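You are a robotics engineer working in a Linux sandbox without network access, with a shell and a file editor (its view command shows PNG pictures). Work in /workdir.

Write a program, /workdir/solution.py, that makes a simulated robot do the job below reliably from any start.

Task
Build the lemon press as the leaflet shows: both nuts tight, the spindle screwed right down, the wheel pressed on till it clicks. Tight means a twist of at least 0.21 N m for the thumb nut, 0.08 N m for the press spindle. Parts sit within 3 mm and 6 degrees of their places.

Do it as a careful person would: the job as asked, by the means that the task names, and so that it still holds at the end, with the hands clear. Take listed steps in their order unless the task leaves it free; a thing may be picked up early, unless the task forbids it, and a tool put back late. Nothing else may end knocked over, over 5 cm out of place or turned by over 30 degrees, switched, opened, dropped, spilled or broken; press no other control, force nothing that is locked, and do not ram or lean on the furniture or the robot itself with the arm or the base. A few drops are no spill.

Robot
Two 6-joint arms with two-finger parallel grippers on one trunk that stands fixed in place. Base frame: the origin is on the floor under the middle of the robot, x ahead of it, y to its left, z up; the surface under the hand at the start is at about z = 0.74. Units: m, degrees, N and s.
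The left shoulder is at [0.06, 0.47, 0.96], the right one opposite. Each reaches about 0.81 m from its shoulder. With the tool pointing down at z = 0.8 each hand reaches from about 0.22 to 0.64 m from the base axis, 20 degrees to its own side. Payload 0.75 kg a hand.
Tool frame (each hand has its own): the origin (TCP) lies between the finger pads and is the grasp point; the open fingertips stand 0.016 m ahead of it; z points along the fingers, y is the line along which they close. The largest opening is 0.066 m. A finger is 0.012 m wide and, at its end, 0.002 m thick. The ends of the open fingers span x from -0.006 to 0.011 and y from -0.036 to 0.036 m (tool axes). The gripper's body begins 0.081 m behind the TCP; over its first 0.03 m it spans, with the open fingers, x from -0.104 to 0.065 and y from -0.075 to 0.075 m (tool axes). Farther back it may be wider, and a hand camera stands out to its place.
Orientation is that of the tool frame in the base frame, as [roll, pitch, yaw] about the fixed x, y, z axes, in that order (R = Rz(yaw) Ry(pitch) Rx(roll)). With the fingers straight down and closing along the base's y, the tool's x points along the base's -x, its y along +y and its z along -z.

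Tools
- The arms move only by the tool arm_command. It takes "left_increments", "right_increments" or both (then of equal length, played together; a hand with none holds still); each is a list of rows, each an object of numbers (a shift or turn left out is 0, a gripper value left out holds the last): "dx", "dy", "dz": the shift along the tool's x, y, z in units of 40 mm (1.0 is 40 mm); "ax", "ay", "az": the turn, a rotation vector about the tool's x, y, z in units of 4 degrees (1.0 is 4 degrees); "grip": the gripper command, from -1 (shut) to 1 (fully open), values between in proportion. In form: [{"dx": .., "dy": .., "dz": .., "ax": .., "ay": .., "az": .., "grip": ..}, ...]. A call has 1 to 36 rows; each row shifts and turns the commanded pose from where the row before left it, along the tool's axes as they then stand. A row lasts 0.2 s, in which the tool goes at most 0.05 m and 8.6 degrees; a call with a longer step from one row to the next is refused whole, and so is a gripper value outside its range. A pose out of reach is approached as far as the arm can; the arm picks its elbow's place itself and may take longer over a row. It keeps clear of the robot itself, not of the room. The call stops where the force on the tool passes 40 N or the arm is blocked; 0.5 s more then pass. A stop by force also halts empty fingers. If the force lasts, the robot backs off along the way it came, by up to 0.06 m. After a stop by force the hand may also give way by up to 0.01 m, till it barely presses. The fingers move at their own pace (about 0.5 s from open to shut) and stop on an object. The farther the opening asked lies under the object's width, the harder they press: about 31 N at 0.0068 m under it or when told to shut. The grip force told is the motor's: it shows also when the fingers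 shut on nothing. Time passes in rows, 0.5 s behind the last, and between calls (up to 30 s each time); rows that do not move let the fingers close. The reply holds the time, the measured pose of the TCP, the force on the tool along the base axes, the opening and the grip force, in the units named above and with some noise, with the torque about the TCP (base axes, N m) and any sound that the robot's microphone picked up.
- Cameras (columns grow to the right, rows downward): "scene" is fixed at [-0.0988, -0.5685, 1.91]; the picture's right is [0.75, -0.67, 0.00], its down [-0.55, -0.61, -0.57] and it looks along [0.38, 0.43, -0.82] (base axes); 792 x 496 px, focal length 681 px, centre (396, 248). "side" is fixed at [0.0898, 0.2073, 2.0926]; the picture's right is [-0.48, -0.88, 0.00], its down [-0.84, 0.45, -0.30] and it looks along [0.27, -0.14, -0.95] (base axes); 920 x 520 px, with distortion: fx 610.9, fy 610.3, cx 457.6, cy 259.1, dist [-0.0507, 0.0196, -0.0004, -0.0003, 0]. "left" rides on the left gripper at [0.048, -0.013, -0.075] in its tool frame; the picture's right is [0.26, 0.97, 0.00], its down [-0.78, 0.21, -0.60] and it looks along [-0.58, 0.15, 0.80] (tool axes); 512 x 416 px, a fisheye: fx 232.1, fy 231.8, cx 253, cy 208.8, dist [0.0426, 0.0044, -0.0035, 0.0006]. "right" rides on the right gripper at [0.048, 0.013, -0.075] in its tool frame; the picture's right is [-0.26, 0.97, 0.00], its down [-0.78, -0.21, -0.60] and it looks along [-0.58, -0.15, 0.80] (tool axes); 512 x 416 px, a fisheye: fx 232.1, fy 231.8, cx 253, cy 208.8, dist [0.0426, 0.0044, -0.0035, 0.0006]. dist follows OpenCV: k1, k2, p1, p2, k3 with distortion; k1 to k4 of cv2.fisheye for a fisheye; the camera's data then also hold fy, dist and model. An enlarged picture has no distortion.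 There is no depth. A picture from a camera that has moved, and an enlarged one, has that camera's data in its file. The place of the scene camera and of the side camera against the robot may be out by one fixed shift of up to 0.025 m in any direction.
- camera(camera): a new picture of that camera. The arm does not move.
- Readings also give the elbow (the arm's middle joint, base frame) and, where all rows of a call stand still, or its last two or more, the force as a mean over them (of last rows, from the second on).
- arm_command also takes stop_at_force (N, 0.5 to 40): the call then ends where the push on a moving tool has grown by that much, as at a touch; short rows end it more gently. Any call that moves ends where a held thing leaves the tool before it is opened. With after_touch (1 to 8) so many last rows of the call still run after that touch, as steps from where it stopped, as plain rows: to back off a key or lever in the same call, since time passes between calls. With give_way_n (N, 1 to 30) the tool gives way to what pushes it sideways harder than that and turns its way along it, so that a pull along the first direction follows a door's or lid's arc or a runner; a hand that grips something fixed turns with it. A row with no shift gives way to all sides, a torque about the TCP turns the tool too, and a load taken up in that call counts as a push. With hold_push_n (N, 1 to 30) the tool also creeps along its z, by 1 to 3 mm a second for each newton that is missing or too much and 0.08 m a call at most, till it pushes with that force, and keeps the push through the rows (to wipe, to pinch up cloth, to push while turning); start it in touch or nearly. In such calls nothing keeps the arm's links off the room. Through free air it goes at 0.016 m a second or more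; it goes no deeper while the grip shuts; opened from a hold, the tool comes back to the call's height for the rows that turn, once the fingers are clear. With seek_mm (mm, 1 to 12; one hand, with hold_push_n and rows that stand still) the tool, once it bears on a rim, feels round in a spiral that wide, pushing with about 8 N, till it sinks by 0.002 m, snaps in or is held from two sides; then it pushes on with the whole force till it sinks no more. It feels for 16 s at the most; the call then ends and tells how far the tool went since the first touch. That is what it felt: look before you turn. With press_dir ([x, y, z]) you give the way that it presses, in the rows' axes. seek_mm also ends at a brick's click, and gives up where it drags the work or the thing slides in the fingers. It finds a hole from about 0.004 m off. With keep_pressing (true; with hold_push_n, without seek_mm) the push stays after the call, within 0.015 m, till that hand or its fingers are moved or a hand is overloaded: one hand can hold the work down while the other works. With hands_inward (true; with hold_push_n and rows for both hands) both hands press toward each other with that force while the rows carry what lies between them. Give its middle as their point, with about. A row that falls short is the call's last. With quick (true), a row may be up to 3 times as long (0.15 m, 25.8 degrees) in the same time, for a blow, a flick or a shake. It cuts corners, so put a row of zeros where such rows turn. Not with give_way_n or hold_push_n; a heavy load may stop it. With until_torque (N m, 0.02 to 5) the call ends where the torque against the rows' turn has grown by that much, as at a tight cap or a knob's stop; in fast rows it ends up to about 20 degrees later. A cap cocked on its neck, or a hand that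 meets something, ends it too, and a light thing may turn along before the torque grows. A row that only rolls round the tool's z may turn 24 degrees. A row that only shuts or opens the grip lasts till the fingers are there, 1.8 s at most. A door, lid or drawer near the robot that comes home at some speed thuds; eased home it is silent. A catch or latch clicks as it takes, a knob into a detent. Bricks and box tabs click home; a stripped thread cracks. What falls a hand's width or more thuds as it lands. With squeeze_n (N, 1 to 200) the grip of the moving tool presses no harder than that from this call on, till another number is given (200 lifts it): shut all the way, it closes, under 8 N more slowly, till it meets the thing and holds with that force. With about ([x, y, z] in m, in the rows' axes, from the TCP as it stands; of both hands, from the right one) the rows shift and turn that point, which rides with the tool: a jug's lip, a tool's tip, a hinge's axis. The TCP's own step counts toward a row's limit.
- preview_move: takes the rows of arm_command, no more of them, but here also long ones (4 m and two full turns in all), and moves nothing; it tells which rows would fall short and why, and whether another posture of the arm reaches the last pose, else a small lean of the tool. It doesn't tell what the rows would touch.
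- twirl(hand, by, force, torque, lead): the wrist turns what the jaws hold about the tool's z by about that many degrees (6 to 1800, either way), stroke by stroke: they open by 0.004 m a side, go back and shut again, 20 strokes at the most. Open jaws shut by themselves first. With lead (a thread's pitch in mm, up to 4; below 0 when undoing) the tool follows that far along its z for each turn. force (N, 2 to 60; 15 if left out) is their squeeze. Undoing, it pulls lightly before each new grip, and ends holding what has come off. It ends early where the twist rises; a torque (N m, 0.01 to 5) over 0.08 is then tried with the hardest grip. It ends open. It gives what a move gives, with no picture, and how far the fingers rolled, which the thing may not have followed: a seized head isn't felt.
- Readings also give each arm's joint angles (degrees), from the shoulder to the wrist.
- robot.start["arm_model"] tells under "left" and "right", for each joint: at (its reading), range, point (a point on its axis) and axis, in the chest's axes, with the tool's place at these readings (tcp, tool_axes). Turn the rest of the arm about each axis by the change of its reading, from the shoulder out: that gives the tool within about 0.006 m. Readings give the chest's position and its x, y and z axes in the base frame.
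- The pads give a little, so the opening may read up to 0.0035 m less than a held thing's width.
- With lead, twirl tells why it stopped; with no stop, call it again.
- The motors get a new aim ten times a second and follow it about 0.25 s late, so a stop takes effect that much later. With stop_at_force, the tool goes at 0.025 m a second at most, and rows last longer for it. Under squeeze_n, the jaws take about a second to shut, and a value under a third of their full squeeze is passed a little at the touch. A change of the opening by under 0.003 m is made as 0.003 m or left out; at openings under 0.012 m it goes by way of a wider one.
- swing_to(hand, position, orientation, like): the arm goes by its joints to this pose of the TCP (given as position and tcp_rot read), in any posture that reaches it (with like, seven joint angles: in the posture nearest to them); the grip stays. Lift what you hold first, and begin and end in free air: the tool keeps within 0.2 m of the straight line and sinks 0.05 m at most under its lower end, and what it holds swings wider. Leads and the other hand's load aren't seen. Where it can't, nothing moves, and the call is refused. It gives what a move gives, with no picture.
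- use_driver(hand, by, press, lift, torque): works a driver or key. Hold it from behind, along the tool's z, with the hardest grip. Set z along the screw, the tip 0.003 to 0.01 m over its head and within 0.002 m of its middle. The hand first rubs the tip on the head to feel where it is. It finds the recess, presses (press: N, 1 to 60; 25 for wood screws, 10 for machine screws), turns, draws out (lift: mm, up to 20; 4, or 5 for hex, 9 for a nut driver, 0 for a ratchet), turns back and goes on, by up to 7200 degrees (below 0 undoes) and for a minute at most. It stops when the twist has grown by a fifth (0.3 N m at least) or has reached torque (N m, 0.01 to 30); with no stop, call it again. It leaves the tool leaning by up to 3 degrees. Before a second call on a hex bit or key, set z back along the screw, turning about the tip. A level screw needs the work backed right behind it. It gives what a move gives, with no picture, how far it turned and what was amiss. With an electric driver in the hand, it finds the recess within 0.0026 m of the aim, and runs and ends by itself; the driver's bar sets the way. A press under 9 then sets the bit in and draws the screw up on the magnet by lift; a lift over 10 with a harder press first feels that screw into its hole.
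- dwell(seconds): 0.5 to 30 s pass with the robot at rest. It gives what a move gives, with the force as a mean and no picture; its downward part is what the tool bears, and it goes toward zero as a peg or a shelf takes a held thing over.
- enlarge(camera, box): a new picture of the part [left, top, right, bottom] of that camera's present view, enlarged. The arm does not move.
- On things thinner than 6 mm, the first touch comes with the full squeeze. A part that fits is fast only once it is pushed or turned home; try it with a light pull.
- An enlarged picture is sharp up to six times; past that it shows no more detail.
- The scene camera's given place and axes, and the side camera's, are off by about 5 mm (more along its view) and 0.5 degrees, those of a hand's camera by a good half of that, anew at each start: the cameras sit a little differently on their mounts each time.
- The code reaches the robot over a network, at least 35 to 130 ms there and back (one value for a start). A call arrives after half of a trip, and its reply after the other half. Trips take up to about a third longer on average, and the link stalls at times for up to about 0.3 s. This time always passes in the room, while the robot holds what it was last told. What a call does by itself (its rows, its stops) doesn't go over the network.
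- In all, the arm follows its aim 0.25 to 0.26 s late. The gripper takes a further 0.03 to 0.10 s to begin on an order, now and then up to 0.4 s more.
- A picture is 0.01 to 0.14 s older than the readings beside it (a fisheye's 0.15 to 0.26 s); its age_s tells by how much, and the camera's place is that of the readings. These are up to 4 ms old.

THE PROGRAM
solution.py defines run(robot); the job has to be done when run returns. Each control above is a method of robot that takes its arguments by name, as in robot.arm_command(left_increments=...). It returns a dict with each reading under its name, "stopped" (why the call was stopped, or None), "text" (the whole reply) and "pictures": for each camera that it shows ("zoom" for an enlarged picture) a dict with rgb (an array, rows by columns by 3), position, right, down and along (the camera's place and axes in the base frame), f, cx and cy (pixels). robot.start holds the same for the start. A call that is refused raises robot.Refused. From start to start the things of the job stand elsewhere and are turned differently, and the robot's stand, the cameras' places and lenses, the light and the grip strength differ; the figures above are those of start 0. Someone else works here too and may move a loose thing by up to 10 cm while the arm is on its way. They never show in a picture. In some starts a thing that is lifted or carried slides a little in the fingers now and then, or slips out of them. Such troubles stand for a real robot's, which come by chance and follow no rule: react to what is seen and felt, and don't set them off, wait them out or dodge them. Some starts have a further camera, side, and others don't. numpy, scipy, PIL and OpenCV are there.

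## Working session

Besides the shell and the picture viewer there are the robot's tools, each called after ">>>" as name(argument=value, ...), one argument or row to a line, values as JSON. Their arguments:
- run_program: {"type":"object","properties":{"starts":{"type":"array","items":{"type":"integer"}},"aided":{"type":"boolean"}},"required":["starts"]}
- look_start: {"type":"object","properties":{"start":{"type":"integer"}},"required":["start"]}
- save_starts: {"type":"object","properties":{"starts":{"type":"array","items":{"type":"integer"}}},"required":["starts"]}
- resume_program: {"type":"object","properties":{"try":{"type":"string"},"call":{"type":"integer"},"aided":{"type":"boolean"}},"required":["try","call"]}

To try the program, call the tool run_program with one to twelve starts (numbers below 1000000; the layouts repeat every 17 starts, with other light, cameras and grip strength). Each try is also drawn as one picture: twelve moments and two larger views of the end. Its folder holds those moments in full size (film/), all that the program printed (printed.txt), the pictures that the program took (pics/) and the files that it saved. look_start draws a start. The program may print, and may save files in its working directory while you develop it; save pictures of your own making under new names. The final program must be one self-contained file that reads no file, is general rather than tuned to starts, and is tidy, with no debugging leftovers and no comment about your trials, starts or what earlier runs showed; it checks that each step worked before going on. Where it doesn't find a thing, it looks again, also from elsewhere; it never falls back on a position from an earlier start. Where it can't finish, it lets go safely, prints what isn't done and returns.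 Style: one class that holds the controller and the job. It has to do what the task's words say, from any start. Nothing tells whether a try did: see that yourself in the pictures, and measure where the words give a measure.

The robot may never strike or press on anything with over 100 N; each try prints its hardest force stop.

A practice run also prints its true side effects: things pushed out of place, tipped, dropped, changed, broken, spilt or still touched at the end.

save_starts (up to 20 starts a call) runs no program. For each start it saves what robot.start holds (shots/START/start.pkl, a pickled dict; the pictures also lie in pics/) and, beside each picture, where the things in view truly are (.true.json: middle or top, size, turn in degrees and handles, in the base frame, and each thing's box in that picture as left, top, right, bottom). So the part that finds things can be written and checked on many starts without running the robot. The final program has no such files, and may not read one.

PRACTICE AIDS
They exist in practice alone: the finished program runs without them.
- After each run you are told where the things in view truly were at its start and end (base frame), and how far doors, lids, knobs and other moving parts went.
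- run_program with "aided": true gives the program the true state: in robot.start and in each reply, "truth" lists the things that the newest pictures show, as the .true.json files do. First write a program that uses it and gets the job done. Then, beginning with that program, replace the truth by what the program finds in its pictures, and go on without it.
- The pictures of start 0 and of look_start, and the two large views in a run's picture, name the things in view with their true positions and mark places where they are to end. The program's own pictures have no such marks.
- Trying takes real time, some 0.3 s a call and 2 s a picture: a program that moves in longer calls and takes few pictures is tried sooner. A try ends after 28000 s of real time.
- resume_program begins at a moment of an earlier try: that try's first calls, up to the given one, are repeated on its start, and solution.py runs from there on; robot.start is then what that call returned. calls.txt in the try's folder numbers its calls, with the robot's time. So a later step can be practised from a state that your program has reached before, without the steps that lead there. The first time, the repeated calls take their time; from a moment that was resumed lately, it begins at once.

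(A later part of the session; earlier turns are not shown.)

```bash
cd /workdir && for d in runs/022_start*; do echo "== $d"; grep -n "DROP\|INJECT\|TROUBLE\|search \|EXC\|DONE" $d/log.txt | cut -c1-200 | head -40; done
```

```text
== runs/022_start68
3:DROPS {'rng': Generator(PCG64) at 0x7F0CDCF77300, 'beam': [0], 'pan': [0], 'spindle': [0], 'wheel': [0], 'nut': [0, 4]}
48:DROP nut
49:INJECT row 5 of 22
50:  TROUBLE travel the arm was stopped: injected drop
52: [44 t99]> search nut
143:DROP pan
144:INJECT row 2 of 17
145:TROUBLE travel the arm was stopped: injected drop
148: [140 t241]> search pan
665:DROP beam
666:INJECT row 5 of 19
667:TROUBLE travel the arm was stopped: injected drop
669: [579 t837]> search beam
826:DROP nut
827:INJECT row 5 of 20
828:TROUBLE travel the arm was stopped: injected drop
830: [744 t1094]> search nut
947:DROP spindle
948:INJECT row 9 of 17
949:TROUBLE travel the arm was stopped: injected drop
951: [873 t1299]> search spindle
1089:DROP wheel
1090:INJECT row 4 of 27
1091:TROUBLE travel the arm was stopped: injected drop
1093: [1021 t1535]> search wheel
== runs/022_start69
3:DROPS {'rng': Generator(PCG64) at 0x7FCE1677B300, 'hoop': [0], 'ram': [0], 'beam': [0], 'spindle': [1], 'nut': [1, 3]}
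73:DROP nut
74:INJECT row 5 of 20
75:  TROUBLE travel the arm was stopped: injected drop
77: [67 t127]> search nut
520:DROP hoop
521:INJECT row 5 of 24
522:TROUBLE travel the arm was stopped: injected drop
524: [447 t646]> search hoop
575:DROP ram
576:INJECT row 3 of 35
577:TROUBLE travel the arm was stopped: injected drop
579: [493 t717]> search ram
740:DROP beam
741:INJECT row 4 of 19
742:TROUBLE travel the arm was stopped: injected drop
744: [634 t900]> search beam
802:DROP nut
803:INJECT row 2 of 17
804:TROUBLE travel the arm was stopped: injected drop
806: [678 t965]> search nut
1046:DROP spindle
1047:INJECT row 11 of 36
1048:TROUBLE travel the arm was stopped: injected drop
1050: [944 t1364]> search spindle
1103: TROUBLE start_thread the spindle sticks before its thread
1112: [1001 t1457]> search spindle
1158:  TROUBLE search the spindle cannot be found
== runs/022_start70
3:DROPS {'rng': Generator(PCG64) at 0x7F89EDB7B300, 'stave': [2], 'hoop': [0], 'tube': [1], 'ram': [0], 'nut': [1, 3]}
73:DROP nut
74:INJECT row 3 of 19
75:  TROUBLE travel the arm was stopped: injected drop
77: [66 t126]> search nut
137:  TROUBLE close_in the pan is not where it was
139: [128 t217]> search pan
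257:DROP stave
258:INJECT row 4 of 15
259:TROUBLE travel the arm was stopped: injected drop
261: [221 t340]> search stave
313:  TROUBLE search the stave cannot be found
== runs/022_start71
3:DROPS {'rng': Generator(PCG64) at 0x7F84904F7300, 'pan': [0], 'wheel': [0], 'tube': [0], 'beam': [0], 'nut': [0, 3]}
48:DROP nut
49:INJECT row 3 of 4
50:  TROUBLE travel the arm was stopped: injected drop
52: [43 t93]> search nut
119:DROP pan
120:INJECT row 5 of 16
121:TROUBLE travel the arm was stopped: injected drop
124: [116 t198]> search pan
571:DROP tube
572:INJECT row 4 of 20
573:TROUBLE travel the arm was stopped: injected drop
575: [453 t642]> search tube
711: TROUBLE set_aside no hand can take the tube where it belongs
834: TROUBLE set_aside no hand can take the tube where it belongs
957: TROUBLE set_aside no hand can take the tube where it belongs
1080: TROUBLE set_aside no hand can take the tube where it belongs
1203: TROUBLE set_aside no hand can take the tube where it belongs
1326: TROUBLE set_aside no hand can take the tube where it belongs
1449: TROUBLE set_aside no hand can take the tube where it belongs
1572: TROUBLE set_aside no hand can take the tube where it belongs
== runs/022_start72
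3:DROPS {'rng': Generator(PCG64) at 0x7F473B8F7300, 'stave': [0], 'beam': [0], 'wheel': [0], 'tube': [0], 'nut': [1, 3]}
73:DROP nut
74:INJECT row 4 of 5
75:  TROUBLE travel the arm was stopped: injected drop
77: [68 t126]> search nut
197:DROP stave
198:INJECT row 3 of 16
199:TROUBLE travel the arm was stopped: injected drop
201: [192 t309]> search stave
342:  TROUBLE check_seat the stave is not seated
350:  TROUBLE close_in the stave is not where it was
352: [290 t435]> search stave
601: TROUBLE put_in the hoop sticks on its way in
651: TROUBLE put_in the ram sticks on its way in
692:DROP tube
693:INJECT row 12 of 19
694:TROUBLE travel the arm was stopped: injected drop
696: [545 t768]> search tube
713: TROUBLE set_aside no hand can take the tube where it belongs
716: TROUBLE set_aside no hand can take the tube where it belongs
719: TROUBLE set_aside no hand can take the tube where it belongs
722: TROUBLE set_aside no hand can take the tube where it belongs
725: TROUBLE set_aside no hand can take the tube where it belongs
728: TROUBLE set_aside no hand can take the tube where it belongs
731: TROUBLE set_aside no hand can take the tube where it belongs
734: TROUBLE set_aside no hand can take the tube where it belongs
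== runs/022_start73
3:DROPS {'rng': Generator(PCG64) at 0x7F7C4A6E7300, 'wheel': [0], 'pan': [0], 'stave': [8], 'ram': [0], 'nut': [1, 4]}
73:DROP nut
74:INJECT row 4 of 17
75:  TROUBLE travel the arm was stopped: injected drop
77: [67 t127]> search nut
143:DROP pan
144:INJECT row 5 of 15
145:TROUBLE travel the arm was stopped: injected drop
148: [131 t228]> search pan
494:DROP stave
495:INJECT row 2 of 18
496:TROUBLE travel the arm was stopped: injected drop
498: [407 t578]> search stave
565: TROUBLE set_aside no hand can take the stave where it belongs
619: TROUBLE set_aside no hand can take the stave where it belongs
673: TROUBLE set_aside no hand can take the stave where it belongs
727: TROUBLE set_aside no hand can take the stave where it belongs
781: TROUBLE set_aside no hand can take the stave where it belongs
835: TROUBLE set_aside no hand can take the stave where it belongs
889: TROUBLE set_aside no hand can take the stave where it belongs
943: TROUBLE set_aside no hand can take the stave where it belongs
== runs/022_start74
3:DROPS {'rng': Generator(PCG64) at 0x7F7C1E6FB300, 'tube': [1], 'beam': [0], 'wheel': [0], 'hoop': [0], 'nut': [0, 3]}
48:DROP nut
49:INJECT row 4 of 18
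50:  TROUBLE travel the arm was stopped: injected drop
52: [43 t96]> search nut
95:    TROUBLE close_in the nut is not where it was
97: [78 t151]> search nut
549:DROP hoop
550:INJECT row 4 of 18
551:TROUBLE travel the arm was stopped: injected drop
553: [448 t636]> search hoop
604:TROUBLE travel the arm was stopped: stopped in row 6 (left hand): the held thing left the tool; the commanded pose is now the measured one
606: [488 t699]> search ram
695:DROP tube
696:INJECT row 13 of 18
697:TROUBLE travel the arm was stopped: injected drop
699: [566 t812]> search tube
827: TROUBLE set_aside no hand can take the tube where it belongs
942: TROUBLE set_aside no hand can take the tube where it belongs
1057: TROUBLE set_aside no hand can take the tube where it belongs
1172: TROUBLE set_aside no hand can take the tube where it belongs
1287: TROUBLE set_aside no hand can take the tube where it belongs
1402: TROUBLE set_aside no hand can take the tube where it belongs
1517: TROUBLE set_aside no hand can take the tube where it belongs
1632: TROUBLE set_aside no hand can take the tube where it belongs
== runs/022_start75
3:DROPS {'rng': Generator(PCG64) at 0x7FA2A40FF300, 'spindle': [0], 'tube': [0], 'hoop': [0], 'stave': [9], 'nut': [0, 4]}
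48:DROP nut
49:INJECT row 2 of 18
50:  TROUBLE travel the arm was stopped: injected drop
52: [47 t99]> search nut
291:  TROUBLE check_seat the stave is not seated
299:  TROUBLE close_in the stave is not where it was
301: [258 t382]> search stave
485:DROP stave
486:INJECT row 5 of 17
487:TROUBLE travel the arm was stopped: injected drop
489: [397 t567]> search stave
541:  TROUBLE search the stave cannot be found
== runs/022_start76
3:DROPS {'rng': Generator(PCG64) at 0x7F6E0F4AF300, 'spindle': [1], 'beam': [0], 'stave': [1], 'tube': [0], 'nut': [1, 4]}
73:DROP nut
74:INJECT row 14 of 15
75:  TROUBLE travel the arm was stopped: injected drop
77: [67 t132]> search nut
204:DROP stave
205:INJECT row 3 of 14
206:TROUBLE travel the arm was stopped: injected drop
208: [197 t350]> search stave
234:  TROUBLE close_in the fingers missed the stave
248:  TROUBLE close_in the fingers missed the stave
256:  TROUBLE close_in the stave is not where it was
258: [226 t391]> search stave
301:  TROUBLE search the stave cannot be found
== runs/022_start78
3:DROPS {'rng': Generator(PCG64) at 0x7F1191CFF300, 'tube': [1], 'stave': [9], 'hoop': [0], 'beam': [0], 'nut': [0, 4]}
48:DROP nut
49:INJECT row 2 of 20
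50:  TROUBLE travel the arm was stopped: injected drop
52: [47 t102]> search nut
500:DROP stave
501:INJECT row 4 of 18
502:TROUBLE travel the arm was stopped: injected drop
504: [422 t600]> search stave
596: TROUBLE set_aside no hand can take the stave where it belongs
653: TROUBLE set_aside no hand can take the stave where it belongs
710: TROUBLE set_aside no hand can take the stave where it belongs
767: TROUBLE set_aside no hand can take the stave where it belongs
824: TROUBLE set_aside no hand can take the stave where it belongs
881: TROUBLE set_aside no hand can take the stave where it belongs
938: TROUBLE set_aside no hand can take the stave where it belongs
995: TROUBLE set_aside no hand can take the stave where it belongs
```

```bash
cd /workdir && cat src/10_geometry.py src/20_shapes.py src/25_grasps.py
```

```text
"""Builds the lemon press with two arms.

Lengths are in millimetres and angles in degrees. A pose is a 4 x 4 matrix; a twist is a shift followed by a
rotation vector. The poses of all things and the arms' calibration form one Kalman filter, which is fed by
fitting the edges of each thing's shape to the cameras' pictures.
"""
import itertools
from types import SimpleNamespace as Record

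import cv2
import numpy as np
from scipy.ndimage import binary_erosion
from scipy.spatial import ConvexHull, cKDTree
from scipy.spatial.transform import Rotation

TABLE = 740.0
RADIAN = np.pi / 180
UP = np.array([0.0, 0.0, 1.0])


# ---------------------------------------------------------------------------------------------------- geometry

def shift(x=0.0, y=0.0, z=0.0):
    pose = np.eye(4)
    pose[:3, 3] = x, y, z
    return pose


def turn(axis, angle):
    i, j = {"x": (1, 2), "y": (2, 0), "z": (0, 1)}[axis]
    pose = np.eye(4)
    pose[i, i] = pose[j, j] = np.cos(angle * RADIAN)
    pose[j, i] = np.sin(angle * RADIAN)
    pose[i, j] = -pose[j, i]
    return pose


def on_table(x, y, yaw=0.0):
    return shift(x, y, TABLE) @ turn("z", yaw)


def yaw_of(pose):
    return np.arctan2(pose[1, 0], pose[0, 0]) / RADIAN


def angle_between(a, b):
    return np.arctan2(length(np.cross(a, b)), np.dot(a, b)) / RADIAN


def length(vectors):
    return np.linalg.norm(vectors, axis=-1)


def unit(vectors):
    return vectors / (length(vectors)[..., None] + 1e-12)


def spread_out(points, count):
    """The indices of that many points which lie far from each other."""
    picks, distance = [0], length(points - points[0])
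    while len(picks) < min(count, len(points)):
        picks.append(int(distance.argmax()))
        distance = np.minimum(distance, length(points - points[picks[-1]]))
    return picks


def place_points(pose, points):
    return points @ pose[:3, :3].T + pose[:3, 3]


def invert(pose):
    inverse = np.eye(4)
    inverse[:3, :3] = pose[:3, :3].T
    inverse[:3, 3] = -pose[:3, 3] @ pose[:3, :3]
    return inverse


def pose_of(twist):
    pose = shift(*twist[:3])
    pose[:3, :3] = cv2.Rodrigues(np.asarray(twist[3:], float) * RADIAN)[0]
    return pose


def twist_between(start, end):
    step = invert(start) @ end
    return np.r_[step[:3, 3], Rotation.from_matrix(step[:3, :3]).as_rotvec() / RADIAN]


def adjoint(pose):
    """The matrix that carries a twist from the pose's own axes to the axes in which the pose is given."""
    matrix = np.zeros((6, 6))
    matrix[:3, :3] = matrix[3:, 3:] = pose[:3, :3]
    matrix[:3, 3:] = np.cross(pose[:3, 3], pose[:3, :3].T).T * RADIAN
    return matrix


# -------------------------------------------------------------------------------------------------- kinematics

SHOULDER = {"left": np.array([60.0, 470.0, 960.0]), "right": np.array([60.0, -470.0, 960.0])}
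JOINT_SIGNS = {"left": np.array([-1, 1, 1, -1, 1, -1]), "right": np.ones(6)}
JOINT_AXES = "zyyxyx"
LOWEST_JOINTS, HIGHEST_JOINTS = np.array([-165, -95, 18, -145, 9, -173]), np.array([165, 70, 168, 145, 125, 173])
ELBOW_OFFSET, UPPER_ARM, FOREARM, WRIST_TO_TOOL = 59.55, 300.0, 300.0, 200.3
LINKS = [np.eye(4), np.eye(4), shift(ELBOW_OFFSET, 0, UPPER_ARM) @ turn("y", -90), shift(FOREARM), np.eye(4), np.eye(4)]
FLANGE = shift(WRIST_TO_TOOL) @ turn("y", 90)


def link_poses(side, joints):
    """The poses of the six links, from the waist outward, and last that of the tool."""
    poses = [shift(*SHOULDER[side])]
    for link, axis, angle in zip(LINKS, JOINT_AXES, joints * JOINT_SIGNS[side]):
        poses.append(poses[-1] @ link @ turn(axis, angle))
    return poses[1:] + [poses[-1] @ FLANGE]


def tool_pose(side, joints):
    return link_poses(side, joints)[-1]


def joint_twists(side, joints):
    """The twist in the base frame for one degree of each joint, as columns."""
    poses = link_poses(side, joints)
    axes = np.array([pose[:3, "xyz".index(axis)] for pose, axis in zip(poses, JOINT_AXES)]) * JOINT_SIGNS[side][:, None]
    return np.vstack([np.cross([pose[:3, 3] for pose in poses[:6]], axes).T * RADIAN, axes.T])


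def solve_joints(side, pose):
    """The joint angles with the elbow up for a pose of the tool, or None if it is out of reach."""
    wrist = pose[:3, 3] - WRIST_TO_TOOL * pose[:3, 2] - SHOULDER[side]
    upper, crook = np.hypot(ELBOW_OFFSET, UPPER_ARM), np.arctan2(ELBOW_OFFSET, UPPER_ARM)
    cosine = (wrist @ wrist - upper ** 2 - FOREARM ** 2) / (2 * upper * FOREARM)
    if abs(cosine) > 1:
        return None
    bend = np.arccos(cosine)
    rise = np.arctan2(wrist[2], np.hypot(*wrist[:2])) + np.arctan2(FOREARM * np.sin(bend), upper + FOREARM * cosine)
    waist, shoulder, elbow = np.array([np.arctan2(wrist[1], wrist[0]), np.pi / 2 - crook - rise, bend + crook]) / RADIAN
    hand = (turn("z", waist) @ turn("y", shoulder + elbow - 90)).T @ pose @ turn("y", -90)
    wrist_angles = np.arctan2([hand[1, 0], np.hypot(hand[1, 0], hand[2, 0]), hand[0, 1]],
                              [-hand[2, 0], hand[0, 0], hand[0, 2]])
    return np.r_[waist, shoulder, elbow, wrist_angles / RADIAN] * JOINT_SIGNS[side]


def leaning(side, point, tilt=0.0, twist=0.0):
    """A tool pose whose fingers point down and, by the tilt, away from the shoulder."""
    outward = np.asarray(point) - SHOULDER[side]
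    return shift(*point) @ turn("z", np.arctan2(outward[1], outward[0]) / RADIAN) @ turn("y", 180 - tilt) @ turn("z", twist)


# ------------------------------------------------------------------------------------------------------ shapes
# A shape has edges (points with tangents), convex solids that hide what lies behind them, and a skin of coloured
# surface points. An edge with a radius is the axis of a round bar, and stands for its outline on one side.

PLATE_TOP, ROD_OFFSET, ROD_TOP = 11.8, 93.0, 137.0
PAN_FLOOR, BOSS_TOP, POCKET_RADIUS = 3.0, 15.0, 40.1
STAVE_LENGTH, TUBE_LENGTH, BEAM_HEIGHT, NUT_HEIGHT, HOOP_HEIGHT, RAM_HEIGHT = 64.0, 92.0, 20.0, 12.0, 15.0, 68.0
THREAD_LENGTH, COLLAR_HEIGHT, STUB_TOP, WHEEL_HEIGHT = 46.0, 14.0, 26.0, 23.9
TIP_X, TIP_Z, FINGER_SLOPE, WIDEST = 3.5, 15.1, 0.104, 66.0
MOST_FACES = 18


def new_shape():
    return Record(points=[], tangents=[], radii=[], solids=[])


def circle(radius, centre=(0, 0), corners=72):
    angles = (np.arange(corners) + 0.5) * 2 * np.pi / corners
    return np.c_[np.cos(angles), np.sin(angles)] * radius + centre


def rectangle(half_x, half_y, centre=(0, 0), rounding=0.0, corners=24):
    arcs = circle(1.0, corners=corners if rounding else 4)
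    return np.sign(arcs) * [half_x - rounding, half_y - rounding] + arcs * rounding + centre


def turned(outline, angle):
    return np.asarray(outline, float) @ turn("z", angle)[:2, :2].T


def at_height(outline, z):
    return np.c_[outline, np.full(len(outline), z)]


def add_edge(shape, corners, spacing, radius=0.0):
    """Samples a chain of straight lines evenly."""
    corners = np.asarray(corners, float)
    steps = np.diff(corners, axis=0)
    along = np.r_[0, np.cumsum(length(steps))]
    count = max(1, round(along[-1] / spacing))
    marks = (np.arange(count) + 0.5) * along[-1] / count
    piece = np.searchsorted(along, marks) - 1
    shape.radii += [radius] * count
    shape.tangents.append(unit(steps[piece]))
    shape.points.append(corners[piece] + unit(steps[piece]) * (marks - along[piece])[:, None])


def add_rim(shape, outline, z, spacing, radius=0.0):
    add_edge(shape, at_height(np.vstack([outline, outline[:1]]), z), spacing, radius)


def add_uprights(shape, outline, bottom, top, spacing):
    for x, y in outline:
        add_edge(shape, [(x, y, bottom), (x, y, top)], spacing)


def add_prism(shape, outline, bottom, top, colour):
    shape.solids.append((np.vstack([at_height(outline, bottom), at_height(outline, top)]), colour))


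def add_cylinder(shape, radius, bottom, top, colour, centre=(0, 0), spacing=None):
    add_prism(shape, circle(radius, centre, 16), bottom, top, colour)
    for side in (-1, 1) if spacing else ():
        add_edge(shape, [(*centre, bottom), (*centre, top)], spacing, side * radius)


def add_ring(shape, inner, outer, bottom, top, colour, pieces=16):
    inside, outside = circle(inner / np.cos(np.pi / pieces), corners=pieces), circle(outer, corners=pieces)
    for k in range(pieces):
        add_prism(shape, [inside[k - 1], outside[k - 1], outside[k], inside[k]], bottom, top, colour)


def depth_in(planes, points):
    """How far each point lies inside each solid (points by solids); negative outside."""
    heights = points @ planes[..., :3].reshape(-1, 3).T + planes[..., 3].ravel()
    return -heights.reshape(len(points), *planes.shape[:2]).max(axis=2)


def finish(shape, spacing=4.0):
    """Turns the lists into arrays, the solids into their faces' planes, and samples the skin."""
    shape.points, shape.tangents = (np.vstack(rows + [np.zeros((0, 3))]) for rows in (shape.points, shape.tangents))
    shape.radii = np.reshape(shape.radii, (-1, 1))
    planes, skin, colours = [], [], []
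    for corners, colour in shape.solids:
        hull = ConvexHull(corners)
        faces = np.unique(hull.equations.round(4) + 0.0, axis=0)
        planes.append(np.resize(faces, (MOST_FACES, 4)))
        for face in faces:
            flat = corners[np.abs(corners @ face[:3] + face[3]) < 0.05]
            middle = flat.mean(axis=0)
            axes = np.linalg.svd(flat - middle)[2][:2]
            reach = np.abs((flat - middle) @ axes.T).max(axis=0)
            ticks = [((np.arange(n) + 0.5) / n * 2 - 1) * r for r, n in zip(reach, np.ceil(2 * reach / spacing))]
            grid = middle + np.array(list(itertools.product(*ticks))) @ axes
            grid = grid[depth_in(faces[None], grid)[:, 0] > -0.1]
            skin.append(np.c_[grid, np.tile(face[:3], (len(grid), 1))])
            colours += [colour] * len(grid)
    shape.planes, skin = np.array(planes), np.vstack(skin)
    outer = depth_in(shape.planes, skin[:, :3] + 0.3 * skin[:, 3:]).max(axis=1) < 0
    shape.skin, shape.normals, shape.colours = skin[outer, :3], skin[outer, 3:], np.array(colours)[outer]
    shape.corners = np.vstack([corners for corners, _ in shape.solids])
    shape.middle = (shape.corners.min(axis=0) + shape.corners.max(axis=0)) / 2
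    shape.half = shape.corners.max(axis=0) - shape.middle
    shape.radius = length(shape.corners - shape.middle).max()
    return shape


def base_shape():
    shape = new_shape()
    add_rim(shape, rectangle(114.5, 82.5, rounding=11.6), 11.5, 8)
    add_rim(shape, rectangle(115, 83, rounding=12), 1.0, 12)
    add_prism(shape, rectangle(115, 83, rounding=12, corners=12), 0, 11.5, "green")
    for peg in np.vstack([rectangle(45, 74.5), rectangle(74.5, 45)]):
        add_cylinder(shape, 3.8, 11.5, 16.5, "green", peg, 2.5)
        add_rim(shape, circle(3.8, peg), 12, 4)
    for x in (-ROD_OFFSET, ROD_OFFSET):
        add_cylinder(shape, 3.95, 11.5, ROD_TOP - 1, "steel", (x, 0), 5)
        add_rim(shape, circle(3, (x, 0)), ROD_TOP, 2)
    return finish(shape)


def pan_shape():
    shape = new_shape()
    add_rim(shape, rectangle(69.7, 69.7, rounding=9.7), 19.5, 7)
    add_rim(shape, rectangle(70, 70, rounding=10), 0.7, 10)
    add_rim(shape, rectangle(67.7, 67.7, rounding=7.7), 19.5, 10)
    add_prism(shape, rectangle(70, 70, rounding=10, corners=12), 0, PAN_FLOOR, "cream")
    add_cylinder(shape, 35, 0, BOSS_TOP, "cream")
    for angle in range(0, 360, 90):
        add_prism(shape, turned(rectangle(1.2, 63, (68.8, 0)), angle), 0, 19.7, "cream")
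    add_prism(shape, rectangle(11.9, 13, (0, -83)), 0, PAN_FLOOR, "cream")
    for side in (-1, 1):
        add_prism(shape, rectangle(1.25, 13, (side * 10.65, -83)), 0, 15, "cream")
        add_edge(shape, [(side * 11.9, -72, 15), (side * 11.9, -96, 15)], 4)
    add_edge(shape, [(-11.9, -72, 0.3), (-11.9, -96, 0.3), (11.9, -96, 0.3), (11.9, -72, 0.3)], 4)
    for angle in range(90, 450, 36):
        wall = turned(rectangle(1.2, 7.8, (46.4, 0)), angle)
        wedge = np.vstack([turned([(35.3, 9.6), (44.7, 9.6)], angle), turned([(44.7, -9.6), (35.3, -9.6)], angle + 36)])
        for outline in (wall, wedge):
            add_prism(shape, outline, 0, BOSS_TOP, "cream")
            add_rim(shape, outline, BOSS_TOP, 4)
        add_edge(shape, at_height(turned([(35, -7.5), (35, 7.5)], angle), BOSS_TOP), 4)
    return finish(shape)


def rack_shape():
    shape = new_shape()
    outline = rectangle(90, 45)
    add_rim(shape, outline, 19, 6)
    add_rim(shape, outline, 0, 8)
    add_uprights(shape, outline, 1, 18, 6)
    add_prism(shape, outline, 0, 19, "brown")
    for slot in RACK_SLOTS:
        add_rim(shape, rectangle(10.25, 5.9, slot[:2, 3]), 19, 8)
    return finish(shape)


def stave_shape():
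    shape = new_shape()
    add_uprights(shape, rectangle(8.9, 4.4), 3, STAVE_LENGTH - 3, 4)
    for z, end in ((2.3, 0.0), (STAVE_LENGTH - 2.3, STAVE_LENGTH)):
        add_rim(shape, rectangle(9.05, 4.55), z, 2)
        add_rim(shape, rectangle(7.5, 3.0), end, 2)
    shape.solids.append((np.vstack([at_height(rectangle(8.8, 4.3), z) for z in (2.3, STAVE_LENGTH - 2.3)]
                                   + [at_height(rectangle(7.5, 3.0), z) for z in (0, STAVE_LENGTH)]), "wood"))
    return finish(shape, 3)


def hoop_shape():
    shape = new_shape()
    for radius, z in ((49.05, HOOP_HEIGHT), (37.3, HOOP_HEIGHT - 0.3), (37.25, 12.1), (49.2, -0.5), (46.8, 0.5)):
        add_rim(shape, circle(radius), z, 5)
    add_ring(shape, 37.3, 49.3, 12, HOOP_HEIGHT, "steel", 24)
    add_ring(shape, 46.7, 49.3, 0, 12, "steel", 24)
    return finish(shape)


def ram_shape():
    shape = new_shape()
    add_rim(shape, circle(33.95), 12.9, 4)
    add_rim(shape, circle(34.05), 0.7, 4)
    add_rim(shape, circle(13.85), RAM_HEIGHT - 0.35, 3)
    add_cylinder(shape, 34, 0, 13, "wood", spacing=4)
    add_cylinder(shape, 14, 13, RAM_HEIGHT - 3, "wood", spacing=4)
    add_cylinder(shape, 14, RAM_HEIGHT - 3, RAM_HEIGHT, "steel")
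    return finish(shape)


def stand_shape():
    shape = new_shape()
    for outline, top in ((rectangle(52.5, 30, (5, 0)), 6), (rectangle(22.5, 30, (80, 0)), 24)):
        add_rim(shape, outline, top, 5)
        add_prism(shape, outline, 0, top, "brown")
    add_rim(shape, rectangle(75, 30, (27.5, 0)), 0, 6)
    add_rim(shape, circle(7.5, (80, 0)), 24, 3)
    return finish(shape)


def tube_shape():
    shape = new_shape()
    add_cylinder(shape, 9, 0, TUBE_LENGTH, "steel", spacing=4)
    for radius, z in itertools.product((9, 4.4), (0, TUBE_LENGTH)):
        add_rim(shape, circle(radius), z, 2)
    return finish(shape)


def beam_shape():
    shape = new_shape()
    outline = rectangle(108, 15)
    add_prism(shape, outline, 0, BEAM_HEIGHT, "green")
    add_uprights(shape, outline, 1, BEAM_HEIGHT - 1, 4)
    for z in (0, BEAM_HEIGHT):
        add_rim(shape, outline, z, 4)
        for x, radius in ((-ROD_OFFSET, 4.6), (0, 6.6), (ROD_OFFSET, 4.6)):
            add_rim(shape, circle(radius, (x, 0)), z, 2)
    return finish(shape)


def nut_shape():
    shape = new_shape()
    add_cylinder(shape, 15, 1.3, NUT_HEIGHT - 1.3, "brass", spacing=2.5)
    add_cylinder(shape, 14, 1.3, NUT_HEIGHT, "gleaming brass")
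    add_cylinder(shape, 9.5, 0, 1.3, "gleaming brass")
    for radius, z, spacing in ((14.95, 1.4, 2.5), (14.35, NUT_HEIGHT - 0.5, 2.5), (4.3, NUT_HEIGHT - 0.5, 1.5),
                               (10.3, -1.1, 3), (10.0, -3.6, 3), (4.5, -2.0, 1.5)):
        add_rim(shape, circle(radius), z, spacing)
    return finish(shape)


def spindle_shape():
    """Its origin lies under the collar, its z points to the stub."""
    shape = new_shape()
    add_cylinder(shape, 14, 0, COLLAR_HEIGHT, "brass", spacing=2)
    add_cylinder(shape, 5, COLLAR_HEIGHT, STUB_TOP, "steel", spacing=2)
    add_cylinder(shape, 6, 3 - THREAD_LENGTH, 0, "steel", spacing=2)
    add_cylinder(shape, 3.5, -THREAD_LENGTH, 0, "steel")
    for radius, z in ((13.7, 0.5), (13.5, COLLAR_HEIGHT - 0.1), (4.6, STUB_TOP), (3.2, 0.4 - THREAD_LENGTH)):
        add_rim(shape, circle(radius), z, 2)
    return finish(shape, 3)


def wheel_shape():
    shape = new_shape()
    add_cylinder(shape, 12, 0, WHEEL_HEIGHT, "red", spacing=2.5)
    add_ring(shape, 33.8, 41.4, 1.4, 9.8, "red", 24)
    add_rim(shape, circle(37.8), 7.4, 3, 4.2)
    for radius, z, spacing in ((11.8, WHEEL_HEIGHT, 2.5), (11.7, -0.3, 3), (34.05, 9.8, 4), (33.4, 1.3, 4), (41.7, 1.3, 4)):
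        add_rim(shape, circle(radius), z, spacing)
    return finish(shape)


def finger_shape(side):
    """A finger on the tool's positive or negative y, with the jaws shut."""
    def inner(x, z):
        return x, side * FINGER_SLOPE * (TIP_Z - z), z

    def outer(x, z):
        return x, side * min(1.6 + 0.455 * (TIP_Z - z), 27), z

    shape = new_shape()
    blade = [(-1.45, TIP_Z), (8.5, TIP_Z), (18.6, -36), (-19.9, -36)]
    knuckle = [(18.6, -36), (28, -45), (29, -53), (22, -62), (-22, -62), (-27, -55), (-19.9, -36)]
    for outline in (blade, knuckle, rectangle(20, 7, (0, -68))):
        shape.solids.append((np.array([face(x, z) for x, z in outline for face in (inner, outer)]), "dark"))
    add_edge(shape, [outer(16.4, -25), outer(8.5, TIP_Z)], 1.5)
    add_edge(shape, [inner(*blade[3]), inner(*blade[0]), inner(*blade[1])], 1.5)
    return finish(shape)


def palm_shape(side):
    """The rail, the motor, the hand camera and the bracket behind the fingers."""
    shape = new_shape()
    for outline, front, back in ((rectangle(20, 75), -74, -101), (rectangle(32, 27, (-9, 0)), -89, -215),
                                 (rectangle(23, 13, (43, 13 * side)), -68, -93),
                                 (rectangle(40, 23, (-78, 0)), -95, -143)):
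        add_prism(shape, outline, back, front, "dark")
    return finish(shape, 8)


RACK_SLOTS = [shift(34 * k, y, 5) for y in (-26, 26) for k in range(-2, 3)]
STAND_SLOTS = [shift(x, 0, 6) for x in (-27.5, 27.5)]

ROUND = ("hoop", "ram", "tube", "nut", "spindle", "wheel")

# The ways in which each thing can rest on the table, each with the turn after which it looks the same.
UPRIGHT = np.eye(4)
RESTINGS = {"base": [(turn("z", -180), 180)], "pan": [(UPRIGHT, 360)], "rack": [(UPRIGHT, 180)], "stand": [(UPRIGHT, 360)],
            "hoop": [(UPRIGHT, 0)], "wheel": [(UPRIGHT, 0)], "beam": [(UPRIGHT, 180)],
            "nut": [(UPRIGHT, 0), (shift(z=11.2) @ turn("y", 180), 0), (shift(-6, 0, 14.9) @ turn("y", 90), 360)],
            "ram": [(UPRIGHT, 0), (shift(z=36.4) @ turn("y", 110), 360)],
            "spindle": [(shift(z=13.8) @ turn("y", 80.5), 360)],
            "stave": [(UPRIGHT, 180), (shift(0, 32, 4.4) @ turn("x", 90), 180), (shift(-32, 0, 8.9) @ turn("y", 90), 180)],
            "tube": [(UPRIGHT, 0), (shift(-46, 0, 9) @ turn("y", 90), 180)]}

# The looks of each material: mean and spread of log(red / green), log(blue / green) and log(green), less the table's.
COLOURS = {"table": [((0, 0, -0.05), (0.04, 0.04, 0.3))],
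           "green": [((-0.17, -0.29, -0.45), (0.13, 0.08, 0.35))],
           "brown": [((0.42, -0.2, -0.85), (0.12, 0.09, 0.35))],
           "wood": [((0.46, -0.42, -0.55), (0.14, 0.11, 0.5))],
           "cream": [((0.2, -0.14, 0.25), (0.07, 0.08, 0.25))],
           "steel": [((0.13, -0.08, -0.35), (0.09, 0.075, 0.55)), ((0.06, -0.04, -0.85), (0.07, 0.06, 0.25))],
           "brass": [((0.33, -0.8, -0.4), (0.13, 0.27, 0.7)), ((0.22, -0.4, -0.7), (0.09, 0.15, 0.4))],
           "gleaming brass": [((0.33, -0.8, -0.4), (0.13, 0.27, 0.7)), ((0.19, -0.3, 0.45), (0.07, 0.22, 0.2))],
           "red": [((1.0, -0.17, -0.85), (0.28, 0.18, 0.45))]}

# ------------------------------------------------------------------------------------------------------ grasps

ALL_ROUND, LEANS, STEEP = range(0, 360, 15), range(-45, 46, 15), (-15, 0, 15)
ON_TABLE = "carry", "twirl", "shift"


def pinches(point, azimuths, tilts, width, bite, gap=7.0, use="carry", cost=0.0, frame=UPRIGHT):
    """Grasps of a point in a thing's axes. The jaws close across the azimuth, the fingers lean about that line
    by the tilt, and their tips reach past the point by the bite. A thing to be twirled lies on the tool's axis."""
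    back = shift(0 if use == "twirl" else -3, 0, bite - TIP_Z)
    return [Record(pose=frame @ shift(*point) @ turn("z", azimuth) @ turn("y", 180 - tilt) @ back,
                   width=width, opening=width + 2 * gap, use=use, cost=cost) for azimuth in azimuths for tilt in tilts]


def wall_pinches(point, azimuths, tilts, width, bite, cost=0.0):
    """Grasps of a wall that runs round a thing's z, at a point turned by each azimuth."""
    return [grasp for azimuth in azimuths for grasp in
            pinches(place_points(turn("z", azimuth), np.array(point)), (azimuth, azimuth + 180), tilts, width, bite, cost=cost)]


GRASPS = {
    "base": [grasp for x in (-ROD_OFFSET, ROD_OFFSET) for grasp in pinches((x, 0, 58), ALL_ROUND, LEANS, 8, 11, 9)],
    "pan": (wall_pinches((0, 68.8, 12), (-90, 0, 90), LEANS, 2.5, 5)
            + [grasp for x in (-35, 35) for grasp in wall_pinches((x, 68.8, 12), (0, 90, 180, 270), LEANS, 2.5, 5, 1.0)]),
    "stave": [grasp for z in (8, STAVE_LENGTH - 8) for grasp in
              pinches((0, 0, z), (0, 180), ALL_ROUND, 9, 7) + pinches((0, 0, z), (90, 270), ALL_ROUND, 18, 2.5, use="shift")],
    "hoop": wall_pinches((0, 43.3, HOOP_HEIGHT - 1.5), ALL_ROUND, STEEP, 12, 5.5),
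    "ram": (pinches((0, 0, RAM_HEIGHT - 12), ALL_ROUND, STEEP, 28, 7, 6)
            + pinches((0, 0, RAM_HEIGHT - 12), ALL_ROUND, range(30, 331, 15), 28, 7, 6, use="shift")),
    "tube": [grasp for z in (12, TUBE_LENGTH - 12) for grasp in pinches((0, 0, z), ALL_ROUND, ALL_ROUND, 18, 7)],
    "beam": pinches((0, 0, 12), (0, 180), LEANS, 30, 6),
    "nut": (pinches((0, 0, 6), ALL_ROUND, [0], 30, 2.3, use="twirl")
            + pinches((0, 0, 7.5), ALL_ROUND, (*LEANS, -50, 50), 30, 1.5, use="shift")
            + pinches((0, 0, 4.2), ALL_ROUND, (130, 150, 180, 210, 230), 30, 1.0, use="shift")),
    "spindle": (pinches((0, 0, 7), ALL_ROUND, [0], 28, 4.5, use="twirl")
                + pinches((0, 0, -22), ALL_ROUND, (-80, -90, -105), 12, 5.5, 6, use="offer")
                + pinches((0, 0, 7), ALL_ROUND, ALL_ROUND, 28, 4, 5, use="shift")
                + pinches((0, 0, 7), np.arange(0, 360, 7.5), np.arange(-135, -44, 7.5), 28, 1.5, 5, use="shift", cost=0.5)
                + pinches((0, 7, 0), (0, 180), ALL_ROUND, 14, -7.2, 5, use="shift", cost=0.5, frame=turn("x", 90))),
    "wheel": pinches((0, 0, 19), ALL_ROUND, STEEP, 24, 5.5) + pinches((0, 0, 19), ALL_ROUND, (-45, -30, 30, 45), 24, 5.5, use="shift"),
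}

# The poses, in a thing's own axes, in which it looks and serves the same.
SPINS = [turn("z", angle) for angle in ALL_ROUND]
HALF_TURNS = [turn("z", 0), turn("z", 180)]
ALIKE = {"pan": [UPRIGHT], "hoop": SPINS, "ram": SPINS, "beam": HALF_TURNS, "nut": SPINS, "spindle": SPINS, "wheel": SPINS,
         "stave": HALF_TURNS + [pose @ shift(z=STAVE_LENGTH) @ turn("y", 180) for pose in HALF_TURNS],
         "tube": SPINS + [pose @ shift(z=TUBE_LENGTH) @ turn("y", 180) for pose in SPINS]}
```

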